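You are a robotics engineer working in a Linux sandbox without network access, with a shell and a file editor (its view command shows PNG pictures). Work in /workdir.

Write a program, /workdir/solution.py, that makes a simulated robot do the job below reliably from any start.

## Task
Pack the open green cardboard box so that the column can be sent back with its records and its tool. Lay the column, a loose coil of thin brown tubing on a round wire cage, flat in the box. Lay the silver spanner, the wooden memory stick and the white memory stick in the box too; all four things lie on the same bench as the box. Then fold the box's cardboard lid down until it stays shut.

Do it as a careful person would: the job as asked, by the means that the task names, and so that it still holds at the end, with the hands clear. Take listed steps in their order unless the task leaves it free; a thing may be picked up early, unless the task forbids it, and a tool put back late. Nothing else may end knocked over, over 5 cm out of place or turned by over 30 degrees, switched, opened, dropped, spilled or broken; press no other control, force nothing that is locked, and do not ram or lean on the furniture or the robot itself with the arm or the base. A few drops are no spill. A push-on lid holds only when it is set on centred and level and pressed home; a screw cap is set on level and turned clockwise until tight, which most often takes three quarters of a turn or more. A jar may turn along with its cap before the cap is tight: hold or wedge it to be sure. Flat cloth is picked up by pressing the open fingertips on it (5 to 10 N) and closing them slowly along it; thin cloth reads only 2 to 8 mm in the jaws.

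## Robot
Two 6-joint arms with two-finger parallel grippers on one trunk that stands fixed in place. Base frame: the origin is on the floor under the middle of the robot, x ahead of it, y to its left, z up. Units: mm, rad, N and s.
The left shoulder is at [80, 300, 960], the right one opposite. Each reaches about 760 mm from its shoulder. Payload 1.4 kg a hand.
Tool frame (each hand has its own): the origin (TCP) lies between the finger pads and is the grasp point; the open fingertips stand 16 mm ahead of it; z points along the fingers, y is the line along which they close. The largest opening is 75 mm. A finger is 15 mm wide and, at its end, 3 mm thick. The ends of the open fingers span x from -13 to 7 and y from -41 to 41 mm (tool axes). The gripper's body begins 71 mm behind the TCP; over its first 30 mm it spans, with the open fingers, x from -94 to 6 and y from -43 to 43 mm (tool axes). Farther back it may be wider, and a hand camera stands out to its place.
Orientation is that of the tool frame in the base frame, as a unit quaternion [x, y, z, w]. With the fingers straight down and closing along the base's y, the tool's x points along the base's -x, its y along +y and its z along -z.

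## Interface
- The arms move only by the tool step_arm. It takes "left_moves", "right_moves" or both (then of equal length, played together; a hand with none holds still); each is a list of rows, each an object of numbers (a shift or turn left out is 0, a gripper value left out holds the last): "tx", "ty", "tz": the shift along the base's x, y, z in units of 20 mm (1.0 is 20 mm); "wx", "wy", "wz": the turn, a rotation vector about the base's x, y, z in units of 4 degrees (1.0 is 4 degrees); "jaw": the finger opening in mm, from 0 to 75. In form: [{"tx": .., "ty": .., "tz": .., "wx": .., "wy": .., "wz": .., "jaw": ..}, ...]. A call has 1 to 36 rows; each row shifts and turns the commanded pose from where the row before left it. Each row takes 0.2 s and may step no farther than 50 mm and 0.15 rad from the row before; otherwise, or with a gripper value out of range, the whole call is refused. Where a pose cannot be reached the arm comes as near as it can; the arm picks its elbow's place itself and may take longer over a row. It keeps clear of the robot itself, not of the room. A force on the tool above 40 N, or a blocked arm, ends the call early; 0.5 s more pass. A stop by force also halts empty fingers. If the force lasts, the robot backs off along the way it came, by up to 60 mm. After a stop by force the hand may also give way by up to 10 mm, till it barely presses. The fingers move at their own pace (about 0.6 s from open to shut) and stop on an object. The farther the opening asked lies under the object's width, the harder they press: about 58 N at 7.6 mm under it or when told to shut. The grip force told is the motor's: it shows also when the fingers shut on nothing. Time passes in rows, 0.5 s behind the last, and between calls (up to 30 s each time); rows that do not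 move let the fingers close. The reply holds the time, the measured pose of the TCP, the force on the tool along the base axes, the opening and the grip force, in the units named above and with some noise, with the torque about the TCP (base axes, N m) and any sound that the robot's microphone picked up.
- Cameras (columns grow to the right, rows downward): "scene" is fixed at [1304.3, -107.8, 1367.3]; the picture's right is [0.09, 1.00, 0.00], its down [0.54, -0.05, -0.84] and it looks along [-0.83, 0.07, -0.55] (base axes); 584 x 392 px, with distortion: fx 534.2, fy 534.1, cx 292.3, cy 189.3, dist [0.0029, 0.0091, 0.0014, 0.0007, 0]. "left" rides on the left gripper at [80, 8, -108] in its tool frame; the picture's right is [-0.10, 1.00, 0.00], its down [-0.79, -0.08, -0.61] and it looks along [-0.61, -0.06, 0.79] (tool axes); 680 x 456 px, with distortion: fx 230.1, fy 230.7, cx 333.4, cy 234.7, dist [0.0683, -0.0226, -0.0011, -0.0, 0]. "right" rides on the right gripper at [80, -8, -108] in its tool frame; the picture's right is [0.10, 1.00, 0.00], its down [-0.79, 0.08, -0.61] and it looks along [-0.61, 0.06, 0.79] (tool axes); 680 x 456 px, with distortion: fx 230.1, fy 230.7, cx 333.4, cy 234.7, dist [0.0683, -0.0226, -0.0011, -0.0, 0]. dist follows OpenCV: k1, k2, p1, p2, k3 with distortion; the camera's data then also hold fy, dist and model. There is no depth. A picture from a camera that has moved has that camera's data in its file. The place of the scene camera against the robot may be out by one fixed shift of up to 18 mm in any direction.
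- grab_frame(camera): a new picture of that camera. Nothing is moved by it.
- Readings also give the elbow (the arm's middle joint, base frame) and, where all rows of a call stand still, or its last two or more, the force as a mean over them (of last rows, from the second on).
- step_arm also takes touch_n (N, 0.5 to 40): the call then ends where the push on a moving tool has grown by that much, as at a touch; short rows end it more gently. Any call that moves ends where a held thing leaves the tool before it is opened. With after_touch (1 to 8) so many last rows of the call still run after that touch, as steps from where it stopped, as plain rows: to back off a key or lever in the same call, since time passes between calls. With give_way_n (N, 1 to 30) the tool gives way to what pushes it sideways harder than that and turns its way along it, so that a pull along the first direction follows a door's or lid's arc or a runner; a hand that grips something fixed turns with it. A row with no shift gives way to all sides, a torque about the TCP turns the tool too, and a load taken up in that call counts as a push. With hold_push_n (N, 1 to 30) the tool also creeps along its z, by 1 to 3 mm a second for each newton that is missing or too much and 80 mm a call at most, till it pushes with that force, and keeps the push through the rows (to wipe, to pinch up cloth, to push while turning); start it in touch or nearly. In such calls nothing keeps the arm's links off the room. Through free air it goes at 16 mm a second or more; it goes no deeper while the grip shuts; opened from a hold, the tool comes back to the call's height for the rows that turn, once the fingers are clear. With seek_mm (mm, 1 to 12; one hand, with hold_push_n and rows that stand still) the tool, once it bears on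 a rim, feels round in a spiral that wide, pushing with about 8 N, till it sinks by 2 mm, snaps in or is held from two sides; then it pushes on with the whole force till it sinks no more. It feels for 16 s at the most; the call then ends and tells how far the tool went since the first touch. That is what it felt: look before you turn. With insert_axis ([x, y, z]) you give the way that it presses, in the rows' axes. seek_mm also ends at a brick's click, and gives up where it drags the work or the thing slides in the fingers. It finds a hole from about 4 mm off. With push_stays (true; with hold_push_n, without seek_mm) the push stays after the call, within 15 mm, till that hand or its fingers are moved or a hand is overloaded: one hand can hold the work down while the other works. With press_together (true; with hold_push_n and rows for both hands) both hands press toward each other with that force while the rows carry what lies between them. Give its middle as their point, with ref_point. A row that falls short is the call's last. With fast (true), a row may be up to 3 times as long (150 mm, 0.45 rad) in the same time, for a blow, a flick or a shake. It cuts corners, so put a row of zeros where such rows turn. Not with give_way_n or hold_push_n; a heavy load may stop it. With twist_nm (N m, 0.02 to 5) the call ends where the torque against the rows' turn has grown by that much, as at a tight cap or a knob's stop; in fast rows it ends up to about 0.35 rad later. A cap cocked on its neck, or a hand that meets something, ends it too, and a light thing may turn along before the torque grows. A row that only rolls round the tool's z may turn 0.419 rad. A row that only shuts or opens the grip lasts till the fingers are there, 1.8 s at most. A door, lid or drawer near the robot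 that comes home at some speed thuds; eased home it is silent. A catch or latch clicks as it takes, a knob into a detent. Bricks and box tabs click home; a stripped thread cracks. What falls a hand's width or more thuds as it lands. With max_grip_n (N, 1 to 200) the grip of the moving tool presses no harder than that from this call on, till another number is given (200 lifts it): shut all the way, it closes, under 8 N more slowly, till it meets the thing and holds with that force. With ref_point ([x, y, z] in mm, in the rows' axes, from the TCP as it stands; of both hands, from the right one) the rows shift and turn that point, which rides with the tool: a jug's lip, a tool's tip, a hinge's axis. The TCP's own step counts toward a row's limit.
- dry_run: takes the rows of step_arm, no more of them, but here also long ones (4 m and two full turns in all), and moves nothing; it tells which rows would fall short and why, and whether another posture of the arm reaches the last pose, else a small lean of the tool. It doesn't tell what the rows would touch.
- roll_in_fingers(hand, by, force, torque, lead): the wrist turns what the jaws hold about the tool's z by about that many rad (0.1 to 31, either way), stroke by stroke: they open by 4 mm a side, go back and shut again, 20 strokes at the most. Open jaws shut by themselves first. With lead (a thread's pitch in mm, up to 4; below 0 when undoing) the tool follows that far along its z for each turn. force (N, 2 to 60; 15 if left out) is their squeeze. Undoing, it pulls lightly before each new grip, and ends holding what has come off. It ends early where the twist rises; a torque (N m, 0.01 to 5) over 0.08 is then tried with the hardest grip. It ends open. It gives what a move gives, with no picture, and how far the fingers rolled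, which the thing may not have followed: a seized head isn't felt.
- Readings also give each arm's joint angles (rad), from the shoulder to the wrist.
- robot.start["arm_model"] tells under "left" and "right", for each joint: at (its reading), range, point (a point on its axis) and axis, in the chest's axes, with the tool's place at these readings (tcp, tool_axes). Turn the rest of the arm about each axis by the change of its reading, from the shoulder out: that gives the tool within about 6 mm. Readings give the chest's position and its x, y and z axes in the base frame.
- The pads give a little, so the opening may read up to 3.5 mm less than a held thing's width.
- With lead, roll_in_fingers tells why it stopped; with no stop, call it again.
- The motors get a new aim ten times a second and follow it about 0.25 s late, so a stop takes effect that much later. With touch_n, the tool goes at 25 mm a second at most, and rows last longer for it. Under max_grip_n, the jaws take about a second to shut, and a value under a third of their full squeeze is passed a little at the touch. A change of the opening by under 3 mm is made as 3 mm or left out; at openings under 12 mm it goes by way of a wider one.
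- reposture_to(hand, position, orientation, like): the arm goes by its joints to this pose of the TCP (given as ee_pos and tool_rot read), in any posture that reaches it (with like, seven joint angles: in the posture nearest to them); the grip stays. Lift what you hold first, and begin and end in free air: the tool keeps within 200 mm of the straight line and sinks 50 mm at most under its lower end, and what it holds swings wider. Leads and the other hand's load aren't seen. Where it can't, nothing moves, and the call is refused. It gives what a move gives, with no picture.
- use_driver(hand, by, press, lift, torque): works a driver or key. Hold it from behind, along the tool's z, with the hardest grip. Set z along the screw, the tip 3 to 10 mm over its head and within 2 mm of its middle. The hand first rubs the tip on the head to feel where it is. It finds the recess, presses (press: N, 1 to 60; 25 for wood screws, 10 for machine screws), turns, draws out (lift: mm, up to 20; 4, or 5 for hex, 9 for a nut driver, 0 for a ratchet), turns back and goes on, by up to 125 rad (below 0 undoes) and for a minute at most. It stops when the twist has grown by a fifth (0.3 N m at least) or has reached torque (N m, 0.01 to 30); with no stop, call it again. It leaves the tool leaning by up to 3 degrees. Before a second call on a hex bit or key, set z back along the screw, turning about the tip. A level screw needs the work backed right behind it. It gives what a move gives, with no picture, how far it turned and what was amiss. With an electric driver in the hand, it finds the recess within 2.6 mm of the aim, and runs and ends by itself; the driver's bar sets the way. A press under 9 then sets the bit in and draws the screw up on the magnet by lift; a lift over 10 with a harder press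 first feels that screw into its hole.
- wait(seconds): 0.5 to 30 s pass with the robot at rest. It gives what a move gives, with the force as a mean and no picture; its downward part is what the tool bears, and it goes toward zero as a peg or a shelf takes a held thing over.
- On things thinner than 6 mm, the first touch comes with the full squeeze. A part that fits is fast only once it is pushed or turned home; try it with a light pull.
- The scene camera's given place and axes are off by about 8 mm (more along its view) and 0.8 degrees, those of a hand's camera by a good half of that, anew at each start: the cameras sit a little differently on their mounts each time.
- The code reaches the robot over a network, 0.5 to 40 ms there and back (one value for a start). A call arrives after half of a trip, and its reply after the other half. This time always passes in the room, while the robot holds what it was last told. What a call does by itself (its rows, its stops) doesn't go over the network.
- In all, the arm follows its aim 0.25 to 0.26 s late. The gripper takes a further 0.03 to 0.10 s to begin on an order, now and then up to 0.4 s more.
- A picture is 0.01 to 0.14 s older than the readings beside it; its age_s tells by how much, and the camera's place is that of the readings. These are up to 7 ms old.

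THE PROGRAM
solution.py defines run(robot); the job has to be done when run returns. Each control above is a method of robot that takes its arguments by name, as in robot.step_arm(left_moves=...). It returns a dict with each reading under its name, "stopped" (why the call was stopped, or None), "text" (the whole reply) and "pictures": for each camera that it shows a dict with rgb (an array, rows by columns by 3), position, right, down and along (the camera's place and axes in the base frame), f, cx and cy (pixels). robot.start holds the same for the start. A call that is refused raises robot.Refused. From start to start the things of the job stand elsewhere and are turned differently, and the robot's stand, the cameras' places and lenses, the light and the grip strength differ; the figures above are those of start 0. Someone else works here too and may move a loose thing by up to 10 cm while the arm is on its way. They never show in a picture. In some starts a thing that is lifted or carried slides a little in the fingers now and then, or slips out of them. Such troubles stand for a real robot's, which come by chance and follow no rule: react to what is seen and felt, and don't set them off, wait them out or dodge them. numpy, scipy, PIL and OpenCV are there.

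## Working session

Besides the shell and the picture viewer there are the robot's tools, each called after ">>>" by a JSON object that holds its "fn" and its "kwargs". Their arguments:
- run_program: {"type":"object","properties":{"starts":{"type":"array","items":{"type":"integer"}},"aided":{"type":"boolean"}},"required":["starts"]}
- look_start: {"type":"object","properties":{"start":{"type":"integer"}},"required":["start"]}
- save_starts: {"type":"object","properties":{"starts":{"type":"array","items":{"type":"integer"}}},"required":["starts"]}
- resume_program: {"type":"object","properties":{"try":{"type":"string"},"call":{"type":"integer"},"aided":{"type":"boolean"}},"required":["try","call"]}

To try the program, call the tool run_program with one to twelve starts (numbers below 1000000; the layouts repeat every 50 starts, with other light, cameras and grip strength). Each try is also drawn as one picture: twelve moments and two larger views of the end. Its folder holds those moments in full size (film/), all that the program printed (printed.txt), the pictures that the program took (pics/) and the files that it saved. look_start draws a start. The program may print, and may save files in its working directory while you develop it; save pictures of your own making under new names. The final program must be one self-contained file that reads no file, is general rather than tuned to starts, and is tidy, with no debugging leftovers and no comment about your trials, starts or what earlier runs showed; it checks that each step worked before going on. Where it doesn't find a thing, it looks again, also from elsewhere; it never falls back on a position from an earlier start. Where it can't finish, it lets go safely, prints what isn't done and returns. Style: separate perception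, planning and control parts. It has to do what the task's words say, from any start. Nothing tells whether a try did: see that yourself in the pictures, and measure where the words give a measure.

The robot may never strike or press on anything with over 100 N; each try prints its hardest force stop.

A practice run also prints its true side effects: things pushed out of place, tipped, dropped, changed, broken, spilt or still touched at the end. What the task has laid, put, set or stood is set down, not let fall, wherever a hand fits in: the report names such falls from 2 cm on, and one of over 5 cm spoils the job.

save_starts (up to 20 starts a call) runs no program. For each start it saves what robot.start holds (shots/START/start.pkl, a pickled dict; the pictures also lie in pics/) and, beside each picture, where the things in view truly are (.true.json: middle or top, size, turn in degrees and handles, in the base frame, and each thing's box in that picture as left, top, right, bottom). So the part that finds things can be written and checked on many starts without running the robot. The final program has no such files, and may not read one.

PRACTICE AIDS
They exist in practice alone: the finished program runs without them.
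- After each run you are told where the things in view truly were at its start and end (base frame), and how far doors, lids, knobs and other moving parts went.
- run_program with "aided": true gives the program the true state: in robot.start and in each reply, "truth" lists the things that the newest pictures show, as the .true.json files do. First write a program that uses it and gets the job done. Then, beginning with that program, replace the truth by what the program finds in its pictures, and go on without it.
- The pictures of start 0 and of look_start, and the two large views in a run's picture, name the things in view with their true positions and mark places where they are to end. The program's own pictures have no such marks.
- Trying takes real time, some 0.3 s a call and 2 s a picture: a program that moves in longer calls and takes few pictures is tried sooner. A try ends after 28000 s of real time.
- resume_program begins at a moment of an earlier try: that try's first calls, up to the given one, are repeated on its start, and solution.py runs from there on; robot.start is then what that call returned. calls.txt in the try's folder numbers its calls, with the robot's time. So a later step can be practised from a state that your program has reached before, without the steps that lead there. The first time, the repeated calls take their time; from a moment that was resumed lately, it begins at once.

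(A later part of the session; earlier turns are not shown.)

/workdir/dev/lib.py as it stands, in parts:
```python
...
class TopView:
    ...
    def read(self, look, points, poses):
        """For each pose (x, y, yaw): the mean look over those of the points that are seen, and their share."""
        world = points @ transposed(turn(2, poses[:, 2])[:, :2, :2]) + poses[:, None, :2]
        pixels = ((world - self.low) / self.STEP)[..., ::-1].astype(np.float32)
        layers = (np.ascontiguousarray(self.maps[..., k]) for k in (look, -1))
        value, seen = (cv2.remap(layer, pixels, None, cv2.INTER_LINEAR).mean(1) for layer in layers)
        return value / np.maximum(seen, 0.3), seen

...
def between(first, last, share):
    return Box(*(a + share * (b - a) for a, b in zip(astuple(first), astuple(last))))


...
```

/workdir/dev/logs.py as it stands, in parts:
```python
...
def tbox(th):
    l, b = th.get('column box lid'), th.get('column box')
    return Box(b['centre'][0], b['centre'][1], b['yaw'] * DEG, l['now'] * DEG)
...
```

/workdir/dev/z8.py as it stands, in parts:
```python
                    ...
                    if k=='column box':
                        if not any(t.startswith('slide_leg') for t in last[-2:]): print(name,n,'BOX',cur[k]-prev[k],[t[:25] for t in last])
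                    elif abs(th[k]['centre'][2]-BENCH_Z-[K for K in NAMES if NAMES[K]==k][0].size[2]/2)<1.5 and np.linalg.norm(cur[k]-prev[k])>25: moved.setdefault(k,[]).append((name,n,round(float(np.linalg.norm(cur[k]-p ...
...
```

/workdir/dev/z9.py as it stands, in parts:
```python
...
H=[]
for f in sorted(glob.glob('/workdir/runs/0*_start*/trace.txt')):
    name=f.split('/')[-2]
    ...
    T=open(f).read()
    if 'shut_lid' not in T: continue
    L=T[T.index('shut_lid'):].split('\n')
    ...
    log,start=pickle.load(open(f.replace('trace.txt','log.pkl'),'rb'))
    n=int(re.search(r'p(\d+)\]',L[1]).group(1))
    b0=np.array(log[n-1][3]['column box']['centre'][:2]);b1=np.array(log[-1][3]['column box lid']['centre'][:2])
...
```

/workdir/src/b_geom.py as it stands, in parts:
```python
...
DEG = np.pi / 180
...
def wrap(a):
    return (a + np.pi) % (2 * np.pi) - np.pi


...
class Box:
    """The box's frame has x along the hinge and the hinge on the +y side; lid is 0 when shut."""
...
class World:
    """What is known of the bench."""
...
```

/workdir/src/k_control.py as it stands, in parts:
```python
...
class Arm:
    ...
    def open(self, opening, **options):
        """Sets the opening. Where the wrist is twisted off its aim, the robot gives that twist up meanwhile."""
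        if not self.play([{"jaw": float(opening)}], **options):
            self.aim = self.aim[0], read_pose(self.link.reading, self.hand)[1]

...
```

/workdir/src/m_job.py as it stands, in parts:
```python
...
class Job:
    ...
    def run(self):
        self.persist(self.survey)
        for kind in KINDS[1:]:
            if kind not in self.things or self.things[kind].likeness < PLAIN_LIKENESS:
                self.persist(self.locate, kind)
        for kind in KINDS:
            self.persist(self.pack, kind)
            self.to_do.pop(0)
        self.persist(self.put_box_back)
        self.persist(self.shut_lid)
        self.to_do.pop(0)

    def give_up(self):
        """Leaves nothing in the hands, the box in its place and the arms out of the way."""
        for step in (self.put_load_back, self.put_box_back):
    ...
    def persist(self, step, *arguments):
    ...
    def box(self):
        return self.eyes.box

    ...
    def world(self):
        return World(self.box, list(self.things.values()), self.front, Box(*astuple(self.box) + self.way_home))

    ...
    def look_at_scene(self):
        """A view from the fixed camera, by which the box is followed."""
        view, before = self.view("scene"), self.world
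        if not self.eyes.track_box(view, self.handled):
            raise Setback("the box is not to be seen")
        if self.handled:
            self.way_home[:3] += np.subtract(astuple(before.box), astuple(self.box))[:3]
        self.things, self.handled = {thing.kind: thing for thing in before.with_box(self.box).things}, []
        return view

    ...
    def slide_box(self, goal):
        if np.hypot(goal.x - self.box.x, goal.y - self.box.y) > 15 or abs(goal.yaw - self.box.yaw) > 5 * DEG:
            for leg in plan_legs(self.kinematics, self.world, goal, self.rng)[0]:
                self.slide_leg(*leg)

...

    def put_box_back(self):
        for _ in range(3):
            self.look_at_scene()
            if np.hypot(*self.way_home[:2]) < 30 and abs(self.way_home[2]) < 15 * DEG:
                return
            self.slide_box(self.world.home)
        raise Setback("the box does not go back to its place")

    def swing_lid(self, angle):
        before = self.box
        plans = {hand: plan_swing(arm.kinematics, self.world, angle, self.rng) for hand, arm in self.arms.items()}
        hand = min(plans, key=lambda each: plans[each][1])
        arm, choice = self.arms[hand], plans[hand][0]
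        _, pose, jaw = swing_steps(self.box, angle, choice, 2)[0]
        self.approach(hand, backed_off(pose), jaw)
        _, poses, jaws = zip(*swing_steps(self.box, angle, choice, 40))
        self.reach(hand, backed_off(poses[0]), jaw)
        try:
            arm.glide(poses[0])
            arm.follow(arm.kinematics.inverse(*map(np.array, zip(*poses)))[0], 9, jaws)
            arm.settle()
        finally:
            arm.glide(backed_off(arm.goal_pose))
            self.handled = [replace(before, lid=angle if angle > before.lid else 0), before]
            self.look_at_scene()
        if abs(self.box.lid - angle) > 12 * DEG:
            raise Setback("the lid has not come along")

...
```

```bash
cd /workdir; cat src/i_stage.py src/h_lid.py src/j_look.py
```

```text
# ======================================================================================
# Planning: where the box has to stand, and how to slide it there
# ======================================================================================

SLIDE_OPENING = 56.0
FIRM_STAND = 105.0                      # how far behind the bench's edge the box's centre is to stay
HAND_ROOM = 50.0                        # what a hand needs between a thing and the box
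HANDY_X = 500.0                         # here the arms reach best into the box
TURNS = np.array([0, 20, -20, 35, -35, 55, -55, 75, -75, 100, -100]) * DEG


def between(first, last, share):
    return Box(*(a + share * (b - a) for a, b in zip(astuple(first), astuple(last))))


def wall_pose(box, choice):
    """Choices (wall, place along it, flip, pitch) as tool poses with the top of a wall between the fingers."""
    wall, place, flip, pitch = np.moveaxis(choice, -1, 0)
    wall, half = np.round(wall), BOX_HALF - CARD / 2
    x, y = np.where(wall, wall, place) * half[0], np.where(wall, place, -1) * half[1]
    heading = box.yaw + np.pi / 2 * wall + np.pi * (flip < 0)
    return box.world(np.stack([x, y, 0 * x + RIM_Z - 10], -1)), tool_rotation(heading, pitch)


def plan_slide(kinematics, world, goal, rng):
    """A grip on a wall or on the lid (a pose in the box's frame) by which to slide the box to the goal; its cost."""
    boxes = [between(world.box, replace(goal, lid=world.box.lid), share) for share in np.linspace(0, 1, 4)]

    def best(pose_of, low, high):
        def cost(choice):
            steps = [(World(box, [], world.front), pose_of(box, choice), SLIDE_OPENING, 20, 20) for box in boxes]
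            return steps_cost(kinematics, steps, (steps[0][1][0][:, 2] - RIM_Z + 10) / 25)

        choice, least = refine(cost, rng.uniform(low, high, (1500, len(low))), low, high, rng, rounds=6)
        return chained(inverted(world.box.frame), pose_of(world.box, choice)), least

    return min(best(wall_pose, [-1.49, -0.85, -1, -25 * DEG], [1.49, 0.85, 1, 65 * DEG]),
               best(lid_pose, [-1, 18, -np.pi, -1, 0, 0], [1, 18, np.pi, 1, 0, 0]), key=lambda pair: pair[1])


def plan_legs(arms, world, goal, rng, halvings=2):
    """Slides (hand, grip, place) that bring the box to the goal, and their cost; a hard one is split in two."""
    plans = {hand: plan_slide(kinematics, world, goal, rng) for hand, kinematics in arms.items()}
    hand = min(plans, key=lambda each: plans[each][1])
    legs, cost = [(hand, plans[hand][0], goal)], plans[hand][1]
    if cost > 10 and halvings and abs(goal.yaw - world.box.yaw) > 25 * DEG:
        midway = between(world.box, replace(goal, lid=world.box.lid), 0.5)
        first, first_cost = plan_legs(arms, world, midway, rng, halvings - 1)
        second, second_cost = plan_legs(arms, replace(world, box=midway), goal, rng, halvings - 1)
        if first_cost + second_cost + 5 < cost:
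            return first + second, first_cost + second_cost + 5
    return legs, cost


def free_place(world, wanted, kind):
    """The place nearest to the wanted one to which the box can slide freely, leaving room to take a thing; or None."""
    edge = np.linspace(-1, 1, 13)
    rim = np.vstack([corners(edge, (-1, 1), [0]), corners((-1, 1), edge, [0])]) * [*BOX_HALF, 1] + (BENCH_Z + 3) * UP
    shares = np.linspace(0, 1, 15)
    shifts = corners(np.arange(-150, 61, 10), np.arange(-120, 121, 10), [0])
    swept = np.array([between(world.box, wanted, share).world(rim) for share in shares])
    swept = swept + shifts[:, None, None] * shares[:, None, None]
    blocked = swept[..., 0].max((1, 2)) > max(world.front + WORK_DEPTH - 20, swept[0, 0, :, 0].max() + 3)
    blocked |= wanted.x + shifts[:, 0] < min(world.front + FIRM_STAND, world.box.x)
    for thing in world.things:
        if not world.box.holds(thing.centre):
            gaps = thing_distance(thing, swept).min(2)
            blocked |= gaps.min(1) < min(16, gaps[0, 0] - 3)
            blocked |= gaps[:, -1] < (HAND_ROOM if thing.kind is kind else min(HAND_ROOM, gaps[0, 0]))
    free = shifts[~blocked]
    if not len(free):
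        return None
    x, y, _ = free[np.argmin(np.linalg.norm(free, axis=1))]
    return replace(wanted, x=wanted.x + x, y=wanted.y + y)


def stands(world, kind):
    """Ways in which the box could stand, each with the effort of getting it so and back; the least first."""
    box, home, side = world.box, world.home, np.sign(world.thing(kind).centre[1])
    places = [(box, 0)]
    for x, y in ((box.x - 20, box.y), (max(HANDY_X, world.front + FIRM_STAND), 40 * side)):
        for place in filter(None, (free_place(world, Box(x, y, box.yaw + angle, box.lid), kind) for angle in TURNS)):
            turns, shift = abs(place.yaw - box.yaw), np.hypot(place.x - box.x, place.y - box.y)
            if turns > 0 or shift > 25:
                turns_back = abs(place.yaw - home.yaw) - abs(box.yaw - home.yaw)
                places.append((place, 6 + (turns + turns_back) / (25 * DEG) + shift / 60))
    wide = [(replace(place, lid=LID_WIDE), effort + 4) for place, effort in places if box.lid < LID_WIDE - 8 * DEG]
    return sorted(places + wide, key=lambda pair: pair[1])


def slide_cost(arms, world, goal, rng):
    if astuple(goal)[:3] == astuple(world.box)[:3]:
        return 0
    return plan_legs(arms, replace(world, box=replace(world.box, lid=goal.lid)), goal, rng)[1]


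@dataclass
class Stage:
    box: Box
    hand: str
    slot: tuple
    cost: float


def plan_stage(arms, world, kind, slots, rng):
    """The best stand of the box, hand and slot for laying a thing; slots maps each to a cost that it brings later."""
    alone = replace(world.without(kind), box=replace(world.box, x=world.box.x + 2000))
    reach = {hand: best_grasps(kinematics, alone, world.thing(kind), rng)[1] for hand, kinematics in arms.items()}
    hands = [hand for hand in arms if reach[hand] < min(reach.values()) + 8]
    best = Stage(world.box, hands[0], next(iter(slots)), np.inf)
    for box, effort in stands(world, kind):
        for hand in hands:
            for slot, later in slots.items():
                if effort + later + reach[hand] + 5 < best.cost:
                    cost = effort + later + plan_transfer(arms[hand], world.with_box(box), kind, rng, slot).cost
                    if cost < best.cost:
                        stage = Stage(box, hand, slot, cost + 0.5 * slide_cost(arms, world, box, rng))
                        best = min(best, stage, key=lambda each: each.cost)
    return best


def column_slots(arms, world, rng):
    """Both ends of the box as slots for the column, each with the cost of laying the spanner beside it."""
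    slots, spanner = dict.fromkeys(((-1, -0.5), (0.5, 1)), 0), world.thing(SPANNER)
    if spanner is not None and not world.box.holds(spanner.centre):
        for slot in slots:
            along = np.mean(slot) * (BOX_HALF[0] - CAGE_OUTER)
            centre = world.box.world(np.array([along, 0, FLOOR_Z + CAGE_HEIGHT / 2]))
            later = replace(world, things=[*world.without(COLUMN).things, Thing(COLUMN, centre)])
            slots[slot] = plan_stage(arms, later, SPANNER, {None: 0}, rng).cost
    return {slot: cost - min(slots.values()) for slot, cost in slots.items()}


# ======================================================================================
# Planning: how to handle the lid
# ======================================================================================

LID_WIDE, LID_LET_GO = 98 * DEG, 6 * DEG
LID_APPROACH = 50.0
ACROSS_LID = np.array([[0, 0, 1], [1, 0, 0], [0, 1, 0]], float)     # the tool closes along the lid's normal


def lid_pose(box, choice):
    """Choices (place round the edge, inset, spin, flip, tilt, twist) as tool poses with the lid between the fingers."""
    place, inset, spin, flip, tilt, twist = np.moveaxis(choice, -1, 0)
    x = np.clip(place * 3, -1, 1) * (BOX_HALF[0] - inset)
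    y = LID_LENGTH - inset - np.maximum(np.abs(place) * 3 - 1, 0) * 75
    origin, lid = box.lid_frame()
    rot = lid @ turn(2, spin) @ ACROSS_LID @ turn(2, np.pi * (flip < 0)) @ turn(0, tilt) @ turn(2, twist)
    return np.stack([x, y, 0 * x], -1) @ lid.T + origin - 4 * rot[..., 2], rot


def backed_off(pose, by=LID_APPROACH):
    return pose[0] - by * pose[1][..., 2], pose[1]


def lid_gaps(kinematics, world, q, jaw):
    """The fingers' least gap to the lid, the fingers' to all else, and that of the rest of the arm."""
    count = 2 * len(FINGER_BALLS)
    centres, radii = arm_balls(kinematics, q, hand_balls(jaw))
    to_lid = lid_distance(world.box, centres) - radii
    to_rest = np.minimum(world_gaps(world, centres, radii, lid=False), centres[..., 2] - BENCH_Z - radii)
    return to_lid[:, :count].min(1), to_rest[:, :count].min(1), np.minimum(to_lid, to_rest)[:, count:].min(1)


def steps_cost(kinematics, steps, cost, budget=90):
    """Adds the worst cost over steps (world, pose, opening, gap wanted between fingers and lid, and all else)."""
    solved = [kinematics.solve(*pose) for _, pose, *_ in steps]
    q, room = (np.array(part) for part in zip(*solved))
    cost = cost + shortfall(room.min(0), 0.25) + 40 * np.maximum(np.abs(np.diff(q, axis=0)).max((0, 2)) - 0.6, 0)
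    worth = cost < budget
    worst = np.zeros(worth.sum())
    for (world, _, jaw, lid_gap, other_gap), angles in zip(steps, q):
        to_lid, to_rest, arm = lid_gaps(kinematics, world, angles[worth], np.broadcast_to(jaw, cost.shape)[worth])
        here = shortfall(to_rest, other_gap) + shortfall(arm, 25)
        worst = np.maximum(worst, here + (shortfall(to_lid, lid_gap) if lid_gap else 0))
    cost[worth] += worst
    cost[~worth] += 200
    return cost


def lid_inset(box, points):
    """How far inside the lid's side edges and free edge points are."""
    origin, rot = box.lid_frame()
    local = (points - origin) @ rot
    return np.minimum(BOX_HALF[0] - np.abs(local[..., 0]), LID_LENGTH - local[..., 1])


def swing_steps(box, angle, choice, count):
    """Choices as steps (box, pose, opening) of a swing of the lid.

    A choice is the flip, then (place, inset, spin, tilt, twist, opening) at the start and the same at the end."""
    steps = []
    for share in np.linspace(0, 1, count):
        now = choice[..., 1:7] + share * (choice[..., 7:] - choice[..., 1:7])
        there = replace(box, lid=box.lid + share * (angle - box.lid))
        pose = lid_pose(there, np.concatenate([now[..., :3], choice[..., :1], now[..., 3:5]], -1))
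        steps.append((there, pose, now[..., 5]))
    return steps


def plan_swing(kinematics, world, angle, rng):
    """How the open fingers, one on either side of the lid, can lead it to an angle; and the cost of that."""
    def cost(choice):
        folds = swing_steps(world.box, angle, choice, 6)
        hold = np.min([lid_inset(box, p + 12 * rot[..., 2] + side * jaw[:, None] * rot[..., 1])
                       for box, (p, rot), jaw in folds for side in (0.5, -0.5)], 0)
        out = -np.max([lid_inset(box, backed_off(pose, LID_APPROACH - FINGER_TIP)[0])
                       for box, pose, _ in (folds[0], folds[-1])], 0)
        steps = [(replace(world, box=box), pose, jaw, 5, 5) for box, pose, jaw in folds]
        first, last = steps[0], steps[-1]
        steps = [(first[0], backed_off(first[1]), first[2], 8, 10), *steps,
                 (last[0], backed_off(last[1]), last[2], 5, 5)]
        wander, play = 30 * (choice[:, 1] - choice[:, 7]) ** 2, choice[:, 6] / 30 + choice[:, 12] / 10
        return steps_cost(kinematics, steps, shortfall(hold, 18) + shortfall(out, 5) + wander + play)

    low, high = [-1, 10, -4, -0.9, -0.9, 14], [1, 35, 1, 0.9, 0.9, WIDE_OPEN]
    low, high = np.r_[-1, low, low], np.r_[1, high, high]
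    samples = rng.uniform(low, high, (20000, 13))
    samples[:, 7] = np.clip(samples[:, 1] + rng.normal(size=len(samples)) * 0.1, -1, 1)
    for spin, place in ((3, 1), (9, 7)):
        inward = -np.pi / 2 * (1 + np.clip(samples[:, place] * 3, -1, 1))
        samples[:, spin] = inward + rng.normal(size=len(samples)) * 0.6
    samples[:, [4, 5, 10, 11]] *= rng.random((len(samples), 1))
    return refine(cost, np.clip(samples, low, high), low, high, rng, rounds=22, shrink=0.88)


# ======================================================================================
# Planning: where to look from
# ======================================================================================

def plan_look(body, mount, points, distance, steepness, near, earlier, rng):
    """Angles from which the hand's camera has points in plain view, from about a distance and steeply enough.

    They are like the near angles and unlike the earlier ones."""
    kin, card = body.kinematics, card_solids(body.world.box)

    def cost(q):
        tool = kin.forward(q)
        eye, axes = chained(tool, mount)
        local = (points - eye[:, None]) @ axes
        x, y = np.moveaxis(np.arctan2(local[..., :2], local[..., 2:]), -1, 0)
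        total = 150 * np.mean(np.maximum(np.abs(x) - 0.8, 0) ** 2 + np.maximum(np.abs(y + 0.3) - 0.35, 0) ** 2, 1)
        total += (4 * np.linalg.norm(local.mean(1), axis=1) / distance - 4) ** 2 + sweep(q - near) / 150
        elevation = np.arcsin(unit(eye - points.mean(0))[:, 2])
        total += 60 * np.maximum(steepness - elevation, 0) ** 2 + shortfall(-tool[1][:, 2, 2], 0.4)
        total += 20 * np.mean(np.any([rays_hit(solid, eye[:, None], points, 1) for solid in card], 0), 1)
        total += sum(10 * np.exp(-np.sum((q - other) ** 2, 1) / 0.6) for other in earlier)
        worth = total <= np.percentile(total, 30)
        total[worth] += 3 * shortfall(body.clearance(q[worth]), 50)
        return total + 100 * ~worth

    low, high = kin.bounds(0.22)
    low[0], high[0] = -1.3, 1.3
    anywhere, nearby = rng.uniform(low, high, (5000, 6)), np.clip(near + rng.normal(size=(1000, 6)) * 0.3, low, high)
    return refine(cost, np.vstack([anywhere, nearby]), low, high, rng, rounds=10)[0]
```

```bash
cd /workdir/dev; cat logs.py | head -40; cat > z10.py <<'E'
from logs import *
import re,os
np.set_printoptions(precision=1,suppress=True,linewidth=200)
H=[];R=[]
for f in sorted(glob.glob('/workdir/runs/0*_start*/trace.txt')):
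    name=f.split('/')[-2]
    if name[:3] not in('035','036','038','039','040','043') or not os.path.exists(f.replace('trace.txt','log.pkl')): continue
    T=open(f).read()
    if 'shut_lid' not in T: continue
    L=T.split('\n')
    p=lambda l:int(re.search(r' p(\d+)\]',l).group(1))
    a=p([l for l in L if '] pack' in l][0]);b=p([l for l in L if '] shut_lid' in l][0])
    log,start=pickle.load(open(f.replace('trace.txt','log.pkl'),'rb'))
    def err(i):
        e=log[i];t=e[3]['column box'];m=e[4][36:40]
        return np.array([m[0]-t['centre'][0],m[1]-t['centre'][1],wrap(m[2]-t['yaw']*DEG)/DEG])
    first=[i for i,e in enumerate(log) if i>1 and log[i-1][0]=='scene'][0]
    H.append(np.r_[err(a)-err(b),err(first)-err(b)])
    # wraps
    y=np.array([e[4][38] for e in log[first:]]);
    if np.abs(np.diff(y)).max()>3: print(name,'yaw jump',np.diff(y)[np.abs(np.diff(y))>3])
H=np.array(H);print(len(H),np.percentile(np.hypot(H[:,0],H[:,1]),[50,90,100]),np.abs(H[:,2]).max(),np.percentile(np.hypot(H[:,3],H[:,4]),[50,90,100]),np.abs(H[:,5]).max())
E
OMP_NUM_THREADS=1 python z10.py
```

```text
from lib import *
import pickle,glob,sys
NAMES = {COLUMN: 'capillary column', SPANNER: '10 mm spanner', WOODEN_STICK: 'wooden memory stick', WHITE_STICK: 'white memory stick'}
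BYNAME={k.name:k for k in KINDS}
def tbox(th):
    l, b = th.get('column box lid'), th.get('column box')
    return Box(b['centre'][0], b['centre'][1], b['yaw'] * DEG, l['now'] * DEG)
def tt(th,kind):
    t = th.get(NAMES[kind])
    return t and Thing(kind, np.array(t['centre'], float), (t['yaw'] + (0 if 'spanner' in t['name'] else 90)) * DEG)
class Run:
    def __init__(s,name):
        s.dir='/workdir/runs/'+name;s.log,s.start=pickle.load(open(s.dir+'/log.pkl','rb'))
    def rgb(s,n): return cv2.imdecode(s.log[n-1][1]['rgb'],1)
    def view(s,n,after=True):
        cam,pic,reading,th,mean,cov,loads,things=s.log[n-1]
        if after and n<len(s.log): mean,cov=s.log[n][4:6]
        E=Eyes(s.start);E.calibration.mean,E.calibration.cov=mean.copy(),cov.copy();E.mount_known=set(HANDS);E.box_known=True
        for c,p,*_ in s.log[:n]:
            if c==cam and ('white' not in p):
                p['white']=bench_colour(dict(p,rgb=cv2.imdecode(p['rgb'],1)))
            if c==cam and p['white'] is not None: E.whites[cam]=p['white']
        L={h:Load(BYNAME[k],hold,None,None,None).balls for h,(k,hold) in loads.items()}
        s.E,s.th,s.things=E,th,{BYNAME[k]:Thing(BYNAME[k],*v) for k,v in things.items()}
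        return E.view(cam,dict(pic,rgb=s.rgb(n)),reading,L)
def sheet(ims,cols,path,scale=1):
    h=max(i.shape[0] for i in ims);w=max(i.shape[1] for i in ims)
    ims=[np.pad(i,((0,h-i.shape[0]),(0,w-i.shape[1]),(0,0))) for i in ims]
    ims+=[0*ims[0]]*(-len(ims)%cols)
    im=np.vstack([np.hstack(ims[k:k+cols]) for k in range(0,len(ims),cols)])
    cv2.imwrite(path,cv2.resize(im,None,fx=scale,fy=scale,interpolation=cv2.INTER_AREA)[...,::-1])
if __name__=='__main__':
    r=Run(sys.argv[1]);ims=[]
    for n in sys.argv[2:]:
        im=r.rgb(int(n)).copy();cv2.putText(im,n,(5,20),0,.7,(255,255,0),2);ims.append(im)
    sheet(ims,2 if len(ims)<=4 else 3,'/workdir/view/s.png',1 if len(ims)<=4 else .75)
70 [1.1 2.  2.8] 0.8811224824810158 [2.4 5.1 9.2] 1.3795091096013121
```

```bash
cd /workdir/dev; cat > z11.py <<'E'
from logs import *
import re,os
np.set_printoptions(precision=1,suppress=True,linewidth=200)
H=[];R=[]
for f in sorted(glob.glob('/workdir/runs/0*_start*/trace.txt')):
    name=f.split('/')[-2]
    if name[:3] not in('035','036','038','039','040','043') or not os.path.exists(f.replace('trace.txt','log.pkl')): continue
    T=open(f).read()
    if 'shut_lid' not in T: continue
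    L=T.split('\n')
    p=lambda l:int(re.search(r' p(\d+)\]',l).group(1))
    b=p([l for l in L if '] shut_lid' in l][0])
    log,start=pickle.load(open(f.replace('trace.txt','log.pkl'),'rb'))
    first=[i for i,e in enumerate(log) if i>1 and log[i-1][0]=='scene'][0]
    d=log[b][4][36:40]-log[first][4][36:40]
    H.append([np.hypot(*d[:2]),abs(d[2])/DEG,T.count('slide_leg')])
H=np.array(H);print(np.sort(H[:,0])[-12:],np.sort(H[:,1])[-12:],np.bincount(H[:,2].astype(int)))
E
OMP_NUM_THREADS=1 python z11.py; grep -n "home" ../src/*.py
```

```text
[5.7 5.7 5.7 5.8 5.8 6.3 6.6 6.8 6.9 7.3 7.5 9.1] [0.7 0.7 0.7 0.8 0.8 0.8 0.8 0.8 1.  1.1 1.2 1.2] [32  0 17  7  8  4  2]
../src/b_geom.py:247:    home: Box = None                    # where the box belongs
../src/i_stage.py:79:    box, home, side = world.box, world.home, np.sign(world.thing(kind).centre[1])
../src/i_stage.py:85:                turns_back = abs(place.yaw - home.yaw) - abs(box.yaw - home.yaw)
../src/m_job.py:30:        self.way_home = np.zeros(4)             # what has to be added to the box's pose to undo its slides
../src/m_job.py:75:        return World(self.box, list(self.things.values()), self.front, Box(*astuple(self.box) + self.way_home))
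../src/m_job.py:92:            self.way_home[:3] += np.subtract(astuple(before.box), astuple(self.box))[:3]
../src/m_job.py:380:            if np.hypot(*self.way_home[:2]) < 30 and abs(self.way_home[2]) < 15 * DEG:
../src/m_job.py:382:            self.slide_box(self.world.home)
```

```bash
cd /workdir; cp -r src src_043; python - <<'E'
import sys
sys.path.insert(0,'/workdir/dev'); from ed import *
sub('m_job.py','''        self.way_home = np.zeros(4)             # what has to be added to the box's pose to undo its slides
''','''        self.home = None                        # the box as it was first seen
''')
sub('m_job.py','''        return World(self.box, list(self.things.values()), self.front, Box(*astuple(self.box) + self.way_home))
''','''        box, first = self.box, self.home or self.box
        home = Box(first.x, first.y, box.yaw + wrap(first.yaw - box.yaw), box.lid)
        return World(box, list(self.things.values()), self.front, home)
''')
sub('m_job.py','''        if self.handled:
            self.way_home[:3] += np.subtract(astuple(before.box), astuple(self.box))[:3]
''','''        self.home = self.home or self.box
''')
between('m_job.py','    def put_box_back(self):','    def swing_lid(self','''    def put_box_back(self):
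        for _ in range(2):                      # the second time for what the first has left
            self.look_at_scene()
            self.slide_box(self.world.home)

''')
sub('m_job.py','''        self.persist(self.put_box_back)
        self.persist(self.shut_lid)
''','''        try:
            self.persist(self.put_box_back)
        except Unfinished as reason:
            self.remarks.append(f"The box is not back in its place, as {reason}.")
        self.persist(self.shut_lid)
''')
E
sed -n '/def slide_box/,/def swing_lid/p' src/m_job.py; dev/build.sh; python dev/lint.py; dev/build.sh dev/dbg.py
```

```text
    def slide_box(self, goal):
        if np.hypot(goal.x - self.box.x, goal.y - self.box.y) > 15 or abs(goal.yaw - self.box.yaw) > 5 * DEG:
            for leg in plan_legs(self.kinematics, self.world, goal, self.rng)[0]:
                self.slide_leg(*leg)

    def slide_leg(self, hand, grip, goal):
        arm, before = self.arms[hand], self.box
        self.approach(hand, chained(self.box.frame, grip), SLIDE_OPENING)
        self.reach(hand, chained(self.box.frame, grip), SLIDE_OPENING)
        arm.settle()
        try:
            arm.grip(WALL_GRIP_FORCE)
            frames = [between(self.box, goal, share).frame for share in np.linspace(0, 1, 30)[1:]]
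            arm.follow(arm.kinematics.inverse(*chained(tuple(map(np.array, zip(*frames))), grip))[0], SLOW)
            arm.settle()
        finally:
            arm.open(SLIDE_OPENING)
            self.handled = [between(before, replace(goal, lid=before.lid), share) for share in (1, 0.5, 0)]
            self.look_at_scene()
        if np.hypot(goal.x - self.box.x, goal.y - self.box.y) > 30 or abs(goal.yaw - self.box.yaw) > 12 * DEG:
            raise Setback("the box has not come along")

    def put_box_back(self):
        for _ in range(2):                      # the second time for what the first has left
            self.look_at_scene()
            self.slide_box(self.world.home)

    def swing_lid(self, angle):
used once: []
2339 lines; longest 120
```

>>> {"fn": "run_program", "kwargs": {"starts": [232,185,177,158,182,186,107,136,124,189,282,332], "aided": true}}

```text
start 232: the program ran to its end; ended at 376 s after 255 calls; force stops 0; side effects: none; picture: runs/050_start232/film.png
truly, at the start (base frame, mm): capillary column middle [479.0, 383.0, 767.0], turned -20.0 degrees; column box top [588.0, 25.0, 753.0], turned 20.0 degrees; wooden memory stick middle [392.0, -172.0, 755.0], turned 178.0 degrees; white memory stick middle [569.0, -394.0, 754.0], turned -156.0 degrees; 10 mm spanner middle [473.0, -273.0, 753.0], turned -144.0 degrees; column box lid middle [558.0, 108.0, 955.0], turned to 79.9 degrees (shut 0.0, open 100.0); column box middle [588.0, 25.0, 799.0], turned 20.0 degrees; headspace cap middle [805.0, -260.0, 821.0], turned -90.0 degrees; headspace cap middle [805.0, -364.0, 821.0], turned -90.0 degrees; headspace cap middle [813.0, -312.0, 821.0], turned -90.0 degrees; headspace vial middle [805.0, -260.0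, 787.0], turned -90.0 degrees; headspace vial middle [805.0, -364.0, 787.0], turned -90.0 degrees; headspace vial middle [813.0, -312.0, 787.0], turned -90.0 degrees; vial cap middle [804.0, -200.0, 782.0], turned -90.0 degrees; vial cap middle [804.0, -143.0, 782.0], turned -90.0 degrees
truly, at the end (base frame, mm): capillary column middle [602.0, 41.0, 771.0], turned -106.0 degrees; 10 mm spanner middle [517.0, -19.0, 757.0], turned -70.0 degrees; column box lid middle [573.0, 23.0, 849.0], turned to -0.0 degrees (shut 0.0, open 100.0)
truly, parts that move: column box lid turns from 0 (shut) to 100 (open) degrees: 79.9 at the start, -0 to 79.9 on the way, -0 at the end; vortex switch turns from -10 (shut) to 10 (open) degrees: -10 at the start, -10 to -10 on the way, -10 at the end
The box is packed and shut.

start 185: the program ran to its end; ended at 339 s after 226 calls; force stops 0; side effects: none; picture: runs/050_start185/film.png
truly, at the start (base frame, mm): capillary column middle [556.0, 350.0, 767.0], turned -123.0 degrees; column box top [568.0, -3.0, 753.0], turned 2.0 degrees; wooden memory stick middle [401.0, -183.0, 755.0], turned -10.0 degrees; white memory stick middle [400.0, -309.0, 754.0], turned -23.0 degrees; 10 mm spanner middle [534.0, -255.0, 753.0], turned -96.0 degrees; column box lid middle [565.0, 86.0, 955.0], turned to 79.9 degrees (shut 0.0, open 100.0); column box middle [568.0, -3.0, 799.0], turned 2.0 degrees; headspace cap middle [805.0, -260.0, 821.0], turned -90.0 degrees; headspace cap middle [805.0, -364.0, 821.0], turned -90.0 degrees; headspace cap middle [813.0, -312.0, 821.0], turned -90.0 degrees; headspace vial middle [805.0, -260.0, 787.0], turned -90.0 degrees; headspace vial middle [805.0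, -364.0, 787.0], turned -90.0 degrees; headspace vial middle [813.0, -312.0, 787.0], turned -90.0 degrees; vial cap middle [804.0, -200.0, 782.0], turned -90.0 degrees
truly, at the end (base frame, mm): white memory stick middle [458.0, 65.0, 758.0], turned -88.0 degrees; column box lid middle [568.0, -4.0, 849.0], turned to -0.0 degrees (shut 0.0, open 100.0)
truly, parts that move: column box lid turns from 0 (shut) to 100 (open) degrees: 79.9 at the start, -0 to 97.6 on the way, -0 at the end
The box is packed and shut.

start 177: the program ran to its end; ended at 274 s after 202 calls; force stops 0; side effects: none; picture: runs/050_start177/film.png
truly, at the start (base frame, mm): capillary column middle [523.0, 351.0, 767.0], turned 104.0 degrees; column box top [536.0, 55.0, 753.0], turned -86.0 degrees; wooden memory stick middle [438.0, -283.0, 755.0], turned 148.0 degrees; white memory stick middle [459.0, -417.0, 754.0], turned -104.0 degrees; 10 mm spanner middle [605.0, -298.0, 753.0], turned -12.0 degrees; column box lid middle [625.0, 61.0, 955.0], turned to 79.9 degrees (shut 0.0, open 100.0); column box middle [536.0, 55.0, 799.0], turned -86.0 degrees; headspace cap middle [805.0, -310.0, 821.0], turned -90.0 degrees; headspace vial middle [805.0, -310.0, 787.0], turned -90.0 degrees; vial cap middle [804.0, -250.0, 782.0], turned -90.0 degrees; headspace cap middle [813.0, -362.0, 821.0], turned -90.0 degrees; headspace cap middle [805.0, -414.0, 821.0], turned -90.0 degrees; headspace vial middle [813.0, -362.0, 787.0], turned -90.0 degrees; vial cap middle [804.0, -193.0, 782.0], turned -90.0 degrees; headspace vial middle [805.0, -414.0, 787.0], turned -90.0 degrees; vial cap middle [804.0, -150.0, 782.0], turned -90.0 degrees
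truly, at the end (base frame, mm): capillary column middle [525.0, 104.0, 771.0], turned 54.0 degrees; column box top [535.0, 55.0, 753.0], turned -86.0 degrees; wooden memory stick middle [561.0, -46.0, 759.0], turned -144.0 degrees; white memory stick middle [517.0, -60.0, 758.0], turned 4.0 degrees; 10 mm spanner middle [518.0, -12.0, 757.0], turned 28.0 degrees; column box lid middle [535.0, 55.0, 849.0], turned to -0.0 degrees (shut 0.0, open 100.0)
truly, parts that move: column box lid turns from 0 (shut) to 100 (open) degrees: 79.9 at the start, -0 to 79.9 on the way, -0 at the end
The box is packed and shut.

start 158: the program ran to its end; ended at 430 s after 278 calls; force stops 0; side effects: none; picture: runs/050_start158/film.png
truly, at the start (base frame, mm): capillary column middle [504.0, 388.0, 767.0], turned -84.0 degrees; column box top [634.0, 111.0, 753.0], turned -2.0 degrees; wooden memory stick middle [508.0, -145.0, 755.0], turned -104.0 degrees; white memory stick middle [467.0, -251.0, 754.0], turned 2.0 degrees; 10 mm spanner middle [678.0, -236.0, 753.0], turned -146.0 degrees; column box lid middle [637.0, 200.0, 955.0], turned to 79.9 degrees (shut 0.0, open 100.0)
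truly, at the end (base frame, mm): column box lid middle [634.0, 104.0, 849.0], turned to -0.0 degrees (shut 0.0, open 100.0); microfibre cloth middle [563.0, -762.0, 753.0], its own corners [[464.0, -660.0, 753.0], [459.0, -854.0, 753.0], [655.0, -861.0, 753.0], [660.0, -666.0, 754.0]], 100% lying open
truly, parts that move: column box lid turns from 0 (shut) to 100 (open) degrees: 79.9 at the start, -0 to 96.9 on the way, -0 at the end
The box is packed and shut.

start 182: the program ran to its end; ended at 378 s after 257 calls; force stops 0; side effects: none; picture: runs/050_start182/film.png
truly, at the start (base frame, mm): capillary column middle [479.0, 383.0, 767.0], turned -20.0 degrees; column box top [588.0, 25.0, 753.0], turned 20.0 degrees; wooden memory stick middle [392.0, -172.0, 755.0], turned 178.0 degrees; white memory stick middle [569.0, -394.0, 754.0], turned -156.0 degrees; 10 mm spanner middle [473.0, -273.0, 753.0], turned -144.0 degrees; column box lid middle [558.0, 108.0, 955.0], turned to 79.9 degrees (shut 0.0, open 100.0); column box middle [588.0, 25.0, 799.0], turned 20.0 degrees; headspace cap middle [805.0, -260.0, 821.0], turned -90.0 degrees; headspace cap middle [805.0, -364.0, 821.0], turned -90.0 degrees; headspace cap middle [813.0, -312.0, 821.0], turned -90.0 degrees; headspace vial middle [805.0, -260.0, 787.0], turned -90.0 degrees; headspace vial middle [805.0, -364.0, 787.0], turned -90.0 degrees; headspace vial middle [813.0, -312.0, 787.0], turned -90.0 degrees; vial cap middle [804.0, -200.0, 782.0], turned -90.0 degrees; vial cap middle [804.0, -143.0, 782.0], turned -90.0 degrees
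truly, at the end (base frame, mm): capillary column middle [628.0, 49.0, 771.0], turned 4.0 degrees; white memory stick middle [470.0, 6.0, 758.0], turned -58.0 degrees; column box lid middle [577.0, 25.0, 849.0], turned to -0.0 degrees (shut 0.0, open 100.0)
truly, parts that move: column box lid turns from 0 (shut) to 100 (open) degrees: 79.9 at the start, -0 to 80.6 on the way, -0 at the end; vortex switch turns from -10 (shut) to 10 (open) degrees: -10 at the start, -10 to -10 on the way, -10 at the end
The box is packed and shut.

start 186: the program ran to its end; ended at 448 s after 290 calls; force stops 0; side effects: none; picture: runs/050_start186/film.png
truly, at the start (base frame, mm): capillary column middle [664.0, 383.0, 767.0], turned -16.0 degrees; column box top [616.0, 44.0, 753.0], turned 87.0 degrees; wooden memory stick middle [636.0, -196.0, 755.0], turned 146.0 degrees; white memory stick middle [549.0, -328.0, 754.0], turned 46.0 degrees; 10 mm spanner middle [677.0, -350.0, 753.0], turned 163.0 degrees; column box lid middle [527.0, 49.0, 955.0], turned to 79.9 degrees (shut 0.0, open 100.0); column box middle [616.0, 44.0, 799.0], turned 87.0 degrees
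truly, at the end (base frame, mm): capillary column middle [607.0, 74.0, 771.0], turned -138.0 degrees; column box lid middle [615.0, 32.0, 849.0], turned to -0.0 degrees (shut 0.0, open 100.0)
truly, parts that move: column box lid turns from 0 (shut) to 100 (open) degrees: 79.9 at the start, -0 to 100 on the way, -0 at the end; vortex switch turns from -10 (shut) to 10 (open) degrees: -10 at the start, -10 to -10 on the way, -10 at the end
The box is packed and shut.

start 107: the program ran to its end; ended at 523 s after 322 calls; force stops 0; side effects: none; picture: runs/050_start107/film.png
truly, at the start (base frame, mm): capillary column middle [704.0, 359.0, 767.0], turned 147.0 degrees; column box top [550.0, -2.0, 753.0], turned 89.0 degrees; wooden memory stick middle [647.0, -239.0, 755.0], turned 7.0 degrees; white memory stick middle [575.0, -393.0, 754.0], turned -113.0 degrees; 10 mm spanner middle [695.0, -399.0, 753.0], turned 105.0 degrees; column box lid middle [461.0, 0.0, 955.0], turned to 79.9 degrees (shut 0.0, open 100.0); column box middle [550.0, -2.0, 799.0], turned 89.0 degrees
truly, at the end (base frame, mm): column box lid middle [552.0, -17.0, 849.0], turned to -0.0 degrees (shut 0.0, open 100.0)
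truly, parts that move: column box lid turns from 0 (shut) to 100 (open) degrees: 79.9 at the start, -0 to 95.9 on the way, -0 at the end; vortex switch turns from -10 (shut) to 10 (open) degrees: -10 at the start, -10 to -10 on the way, -10 at the end
Setback: the fingers have missed the spanner
The box is packed and shut.

start 136: the program ran to its end; ended at 471 s after 315 calls; force stops 0; side effects: none; picture: runs/050_start136/film.png
truly, at the start (base frame, mm): capillary column middle [664.0, 383.0, 767.0], turned -16.0 degrees; column box top [616.0, 44.0, 753.0], turned 87.0 degrees; wooden memory stick middle [636.0, -196.0, 755.0], turned 146.0 degrees; white memory stick middle [549.0, -328.0, 754.0], turned 46.0 degrees; 10 mm spanner middle [677.0, -350.0, 753.0], turned 163.0 degrees; column box lid middle [527.0, 49.0, 955.0], turned to 79.9 degrees (shut 0.0, open 100.0); column box middle [616.0, 44.0, 799.0], turned 87.0 degrees
truly, at the end (base frame, mm): column box lid middle [619.0, 44.0, 849.0], turned to -0.0 degrees (shut 0.0, open 100.0)
truly, parts that move: column box lid turns from 0 (shut) to 100 (open) degrees: 79.9 at the start, -0 to 99.1 on the way, -0 at the end; vortex switch turns from -10 (shut) to 10 (open) degrees: -10 at the start, -10 to -10 on the way, -10 at the end
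The box is packed and shut.

start 124: the program ran to its end; ended at 398 s after 273 calls; force stops 0; side effects: none; picture: runs/050_start124/film.png
truly, at the start (base frame, mm): capillary column middle [501.0, 452.0, 767.0], turned -67.0 degrees; column box top [630.0, 159.0, 753.0], turned 97.0 degrees; wooden memory stick middle [486.0, -224.0, 755.0], turned -29.0 degrees; white memory stick middle [629.0, -323.0, 754.0], turned -106.0 degrees; 10 mm spanner middle [603.0, -216.0, 753.0], turned 61.0 degrees; column box lid middle [542.0, 149.0, 955.0], turned to 79.9 degrees (shut 0.0, open 100.0)
truly, at the end (base frame, mm): column box lid middle [628.0, 156.0, 849.0], turned to -0.0 degrees (shut 0.0, open 100.0); microfibre cloth middle [563.0, -762.0, 753.0], its own corners [[464.0, -660.0, 753.0], [459.0, -854.0, 753.0], [655.0, -861.0, 753.0], [660.0, -666.0, 754.0]], 100% lying open
truly, parts that move: column box lid turns from 0 (shut) to 100 (open) degrees: 79.9 at the start, -0 to 97.4 on the way, -0 at the end; vortex switch turns from -10 (shut) to 10 (open) degrees: -10 at the start, -10 to -10 on the way, -10 at the end
The box is packed and shut.

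start 189: the program ran to its end; ended at 338 s after 235 calls; force stops 0; side effects: none; picture: runs/050_start189/film.png
truly, at the start (base frame, mm): capillary column middle [453.0, 250.0, 767.0], turned 58.0 degrees; column box top [504.0, -53.0, 753.0], turned 13.0 degrees; wooden memory stick middle [405.0, -287.0, 755.0], turned -60.0 degrees; white memory stick middle [559.0, -348.0, 754.0], turned 89.0 degrees; 10 mm spanner middle [493.0, -405.0, 753.0], turned -6.0 degrees; column box lid middle [483.0, 33.0, 955.0], turned to 79.9 degrees (shut 0.0, open 100.0); column box middle [504.0, -53.0, 799.0], turned 13.0 degrees
truly, at the end (base frame, mm): column box lid middle [515.0, -45.0, 849.0], turned to -0.0 degrees (shut 0.0, open 100.0)
truly, parts that move: column box lid turns from 0 (shut) to 100 (open) degrees: 79.9 at the start, -0 to 79.9 on the way, -0 at the end; vortex switch turns from -10 (shut) to 10 (open) degrees: -10 at the start, -10 to -10 on the way, -10 at the end
Setback: the spanner is not where it was seen
The box is packed and shut.

start 282: the program ran to its end; ended at 359 s after 256 calls; force stops 0; side effects: none; picture: runs/050_start282/film.png
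truly, at the start (base frame, mm): capillary column middle [479.0, 383.0, 767.0], turned -20.0 degrees; column box top [588.0, 25.0, 753.0], turned 20.0 degrees; wooden memory stick middle [392.0, -172.0, 755.0], turned 178.0 degrees; white memory stick middle [569.0, -394.0, 754.0], turned -156.0 degrees; 10 mm spanner middle [473.0, -273.0, 753.0], turned -144.0 degrees; column box lid middle [558.0, 108.0, 955.0], turned to 79.9 degrees (shut 0.0, open 100.0); column box middle [588.0, 25.0, 799.0], turned 20.0 degrees; headspace cap middle [805.0, -260.0, 821.0], turned -90.0 degrees; headspace cap middle [813.0, -312.0, 821.0], turned -90.0 degrees; headspace vial middle [805.0, -260.0, 787.0], turned -90.0 degrees; headspace vial middle [813.0, -312.0, 787.0], turned -90.0 degrees; vial cap middle [804.0, -200.0, 782.0], turned -90.0 degrees; vial cap middle [804.0, -143.0, 782.0], turned -90.0 degrees
truly, at the end (base frame, mm): capillary column middle [613.0, 55.0, 771.0], turned -22.0 degrees; white memory stick middle [458.0, 15.0, 758.0], turned -54.0 degrees; column box lid middle [572.0, 34.0, 849.0], turned to -0.0 degrees (shut 0.0, open 100.0)
truly, parts that move: column box lid turns from 0 (shut) to 100 (open) degrees: 79.9 at the start, -0 to 79.9 on the way, -0 at the end; vortex switch turns from -10 (shut) to 10 (open) degrees: -10 at the start, -10 to -10 on the way, -10 at the end
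The box is packed and shut.

start 332: the program ran to its end; ended at 394 s after 256 calls; force stops 0; side effects: none; picture: runs/050_start332/film.png
truly, at the start (base frame, mm): capillary column middle [479.0, 383.0, 767.0], turned -20.0 degrees; column box top [588.0, 25.0, 753.0], turned 20.0 degrees; wooden memory stick middle [392.0, -172.0, 755.0], turned 178.0 degrees; white memory stick middle [569.0, -394.0, 754.0], turned -156.0 degrees; 10 mm spanner middle [473.0, -273.0, 753.0], turned -144.0 degrees; column box lid middle [558.0, 108.0, 955.0], turned to 79.9 degrees (shut 0.0, open 100.0); column box middle [588.0, 25.0, 799.0], turned 20.0 degrees; headspace cap middle [805.0, -260.0, 821.0], turned -90.0 degrees; headspace cap middle [805.0, -364.0, 821.0], turned -90.0 degrees; headspace cap middle [813.0, -312.0, 821.0], turned -90.0 degrees; headspace vial middle [805.0, -260.0, 787.0], turned -90.0 degrees; headspace vial middle [805.0, -364.0, 787.0], turned -90.0 degrees; headspace vial middle [813.0, -312.0, 787.0], turned -90.0 degrees; vial cap middle [804.0, -200.0, 782.0], turned -90.0 degrees; sample vial middle [804.0, -200.0, 768.0], turned -90.0 degrees; vial cap middle [804.0, -143.0, 782.0], turned -90.0 degrees
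truly, at the end (base frame, mm): capillary column middle [616.0, 42.0, 771.0], turned 24.0 degrees; column box top [583.0, 23.0, 753.0], turned 20.0 degrees; wooden memory stick middle [604.0, 26.0, 759.0], turned -54.0 degrees; white memory stick middle [483.0, -3.0, 758.0], turned -60.0 degrees; column box lid middle [583.0, 23.0, 849.0], turned to -0.0 degrees (shut 0.0, open 100.0)
truly, parts that move: column box lid turns from 0 (shut) to 100 (open) degrees: 79.9 at the start, -0 to 79.9 on the way, -0 at the end; vortex switch turns from -10 (shut) to 10 (open) degrees: -10 at the start, -10 to -10 on the way, -10 at the end
The box is packed and shut.
```

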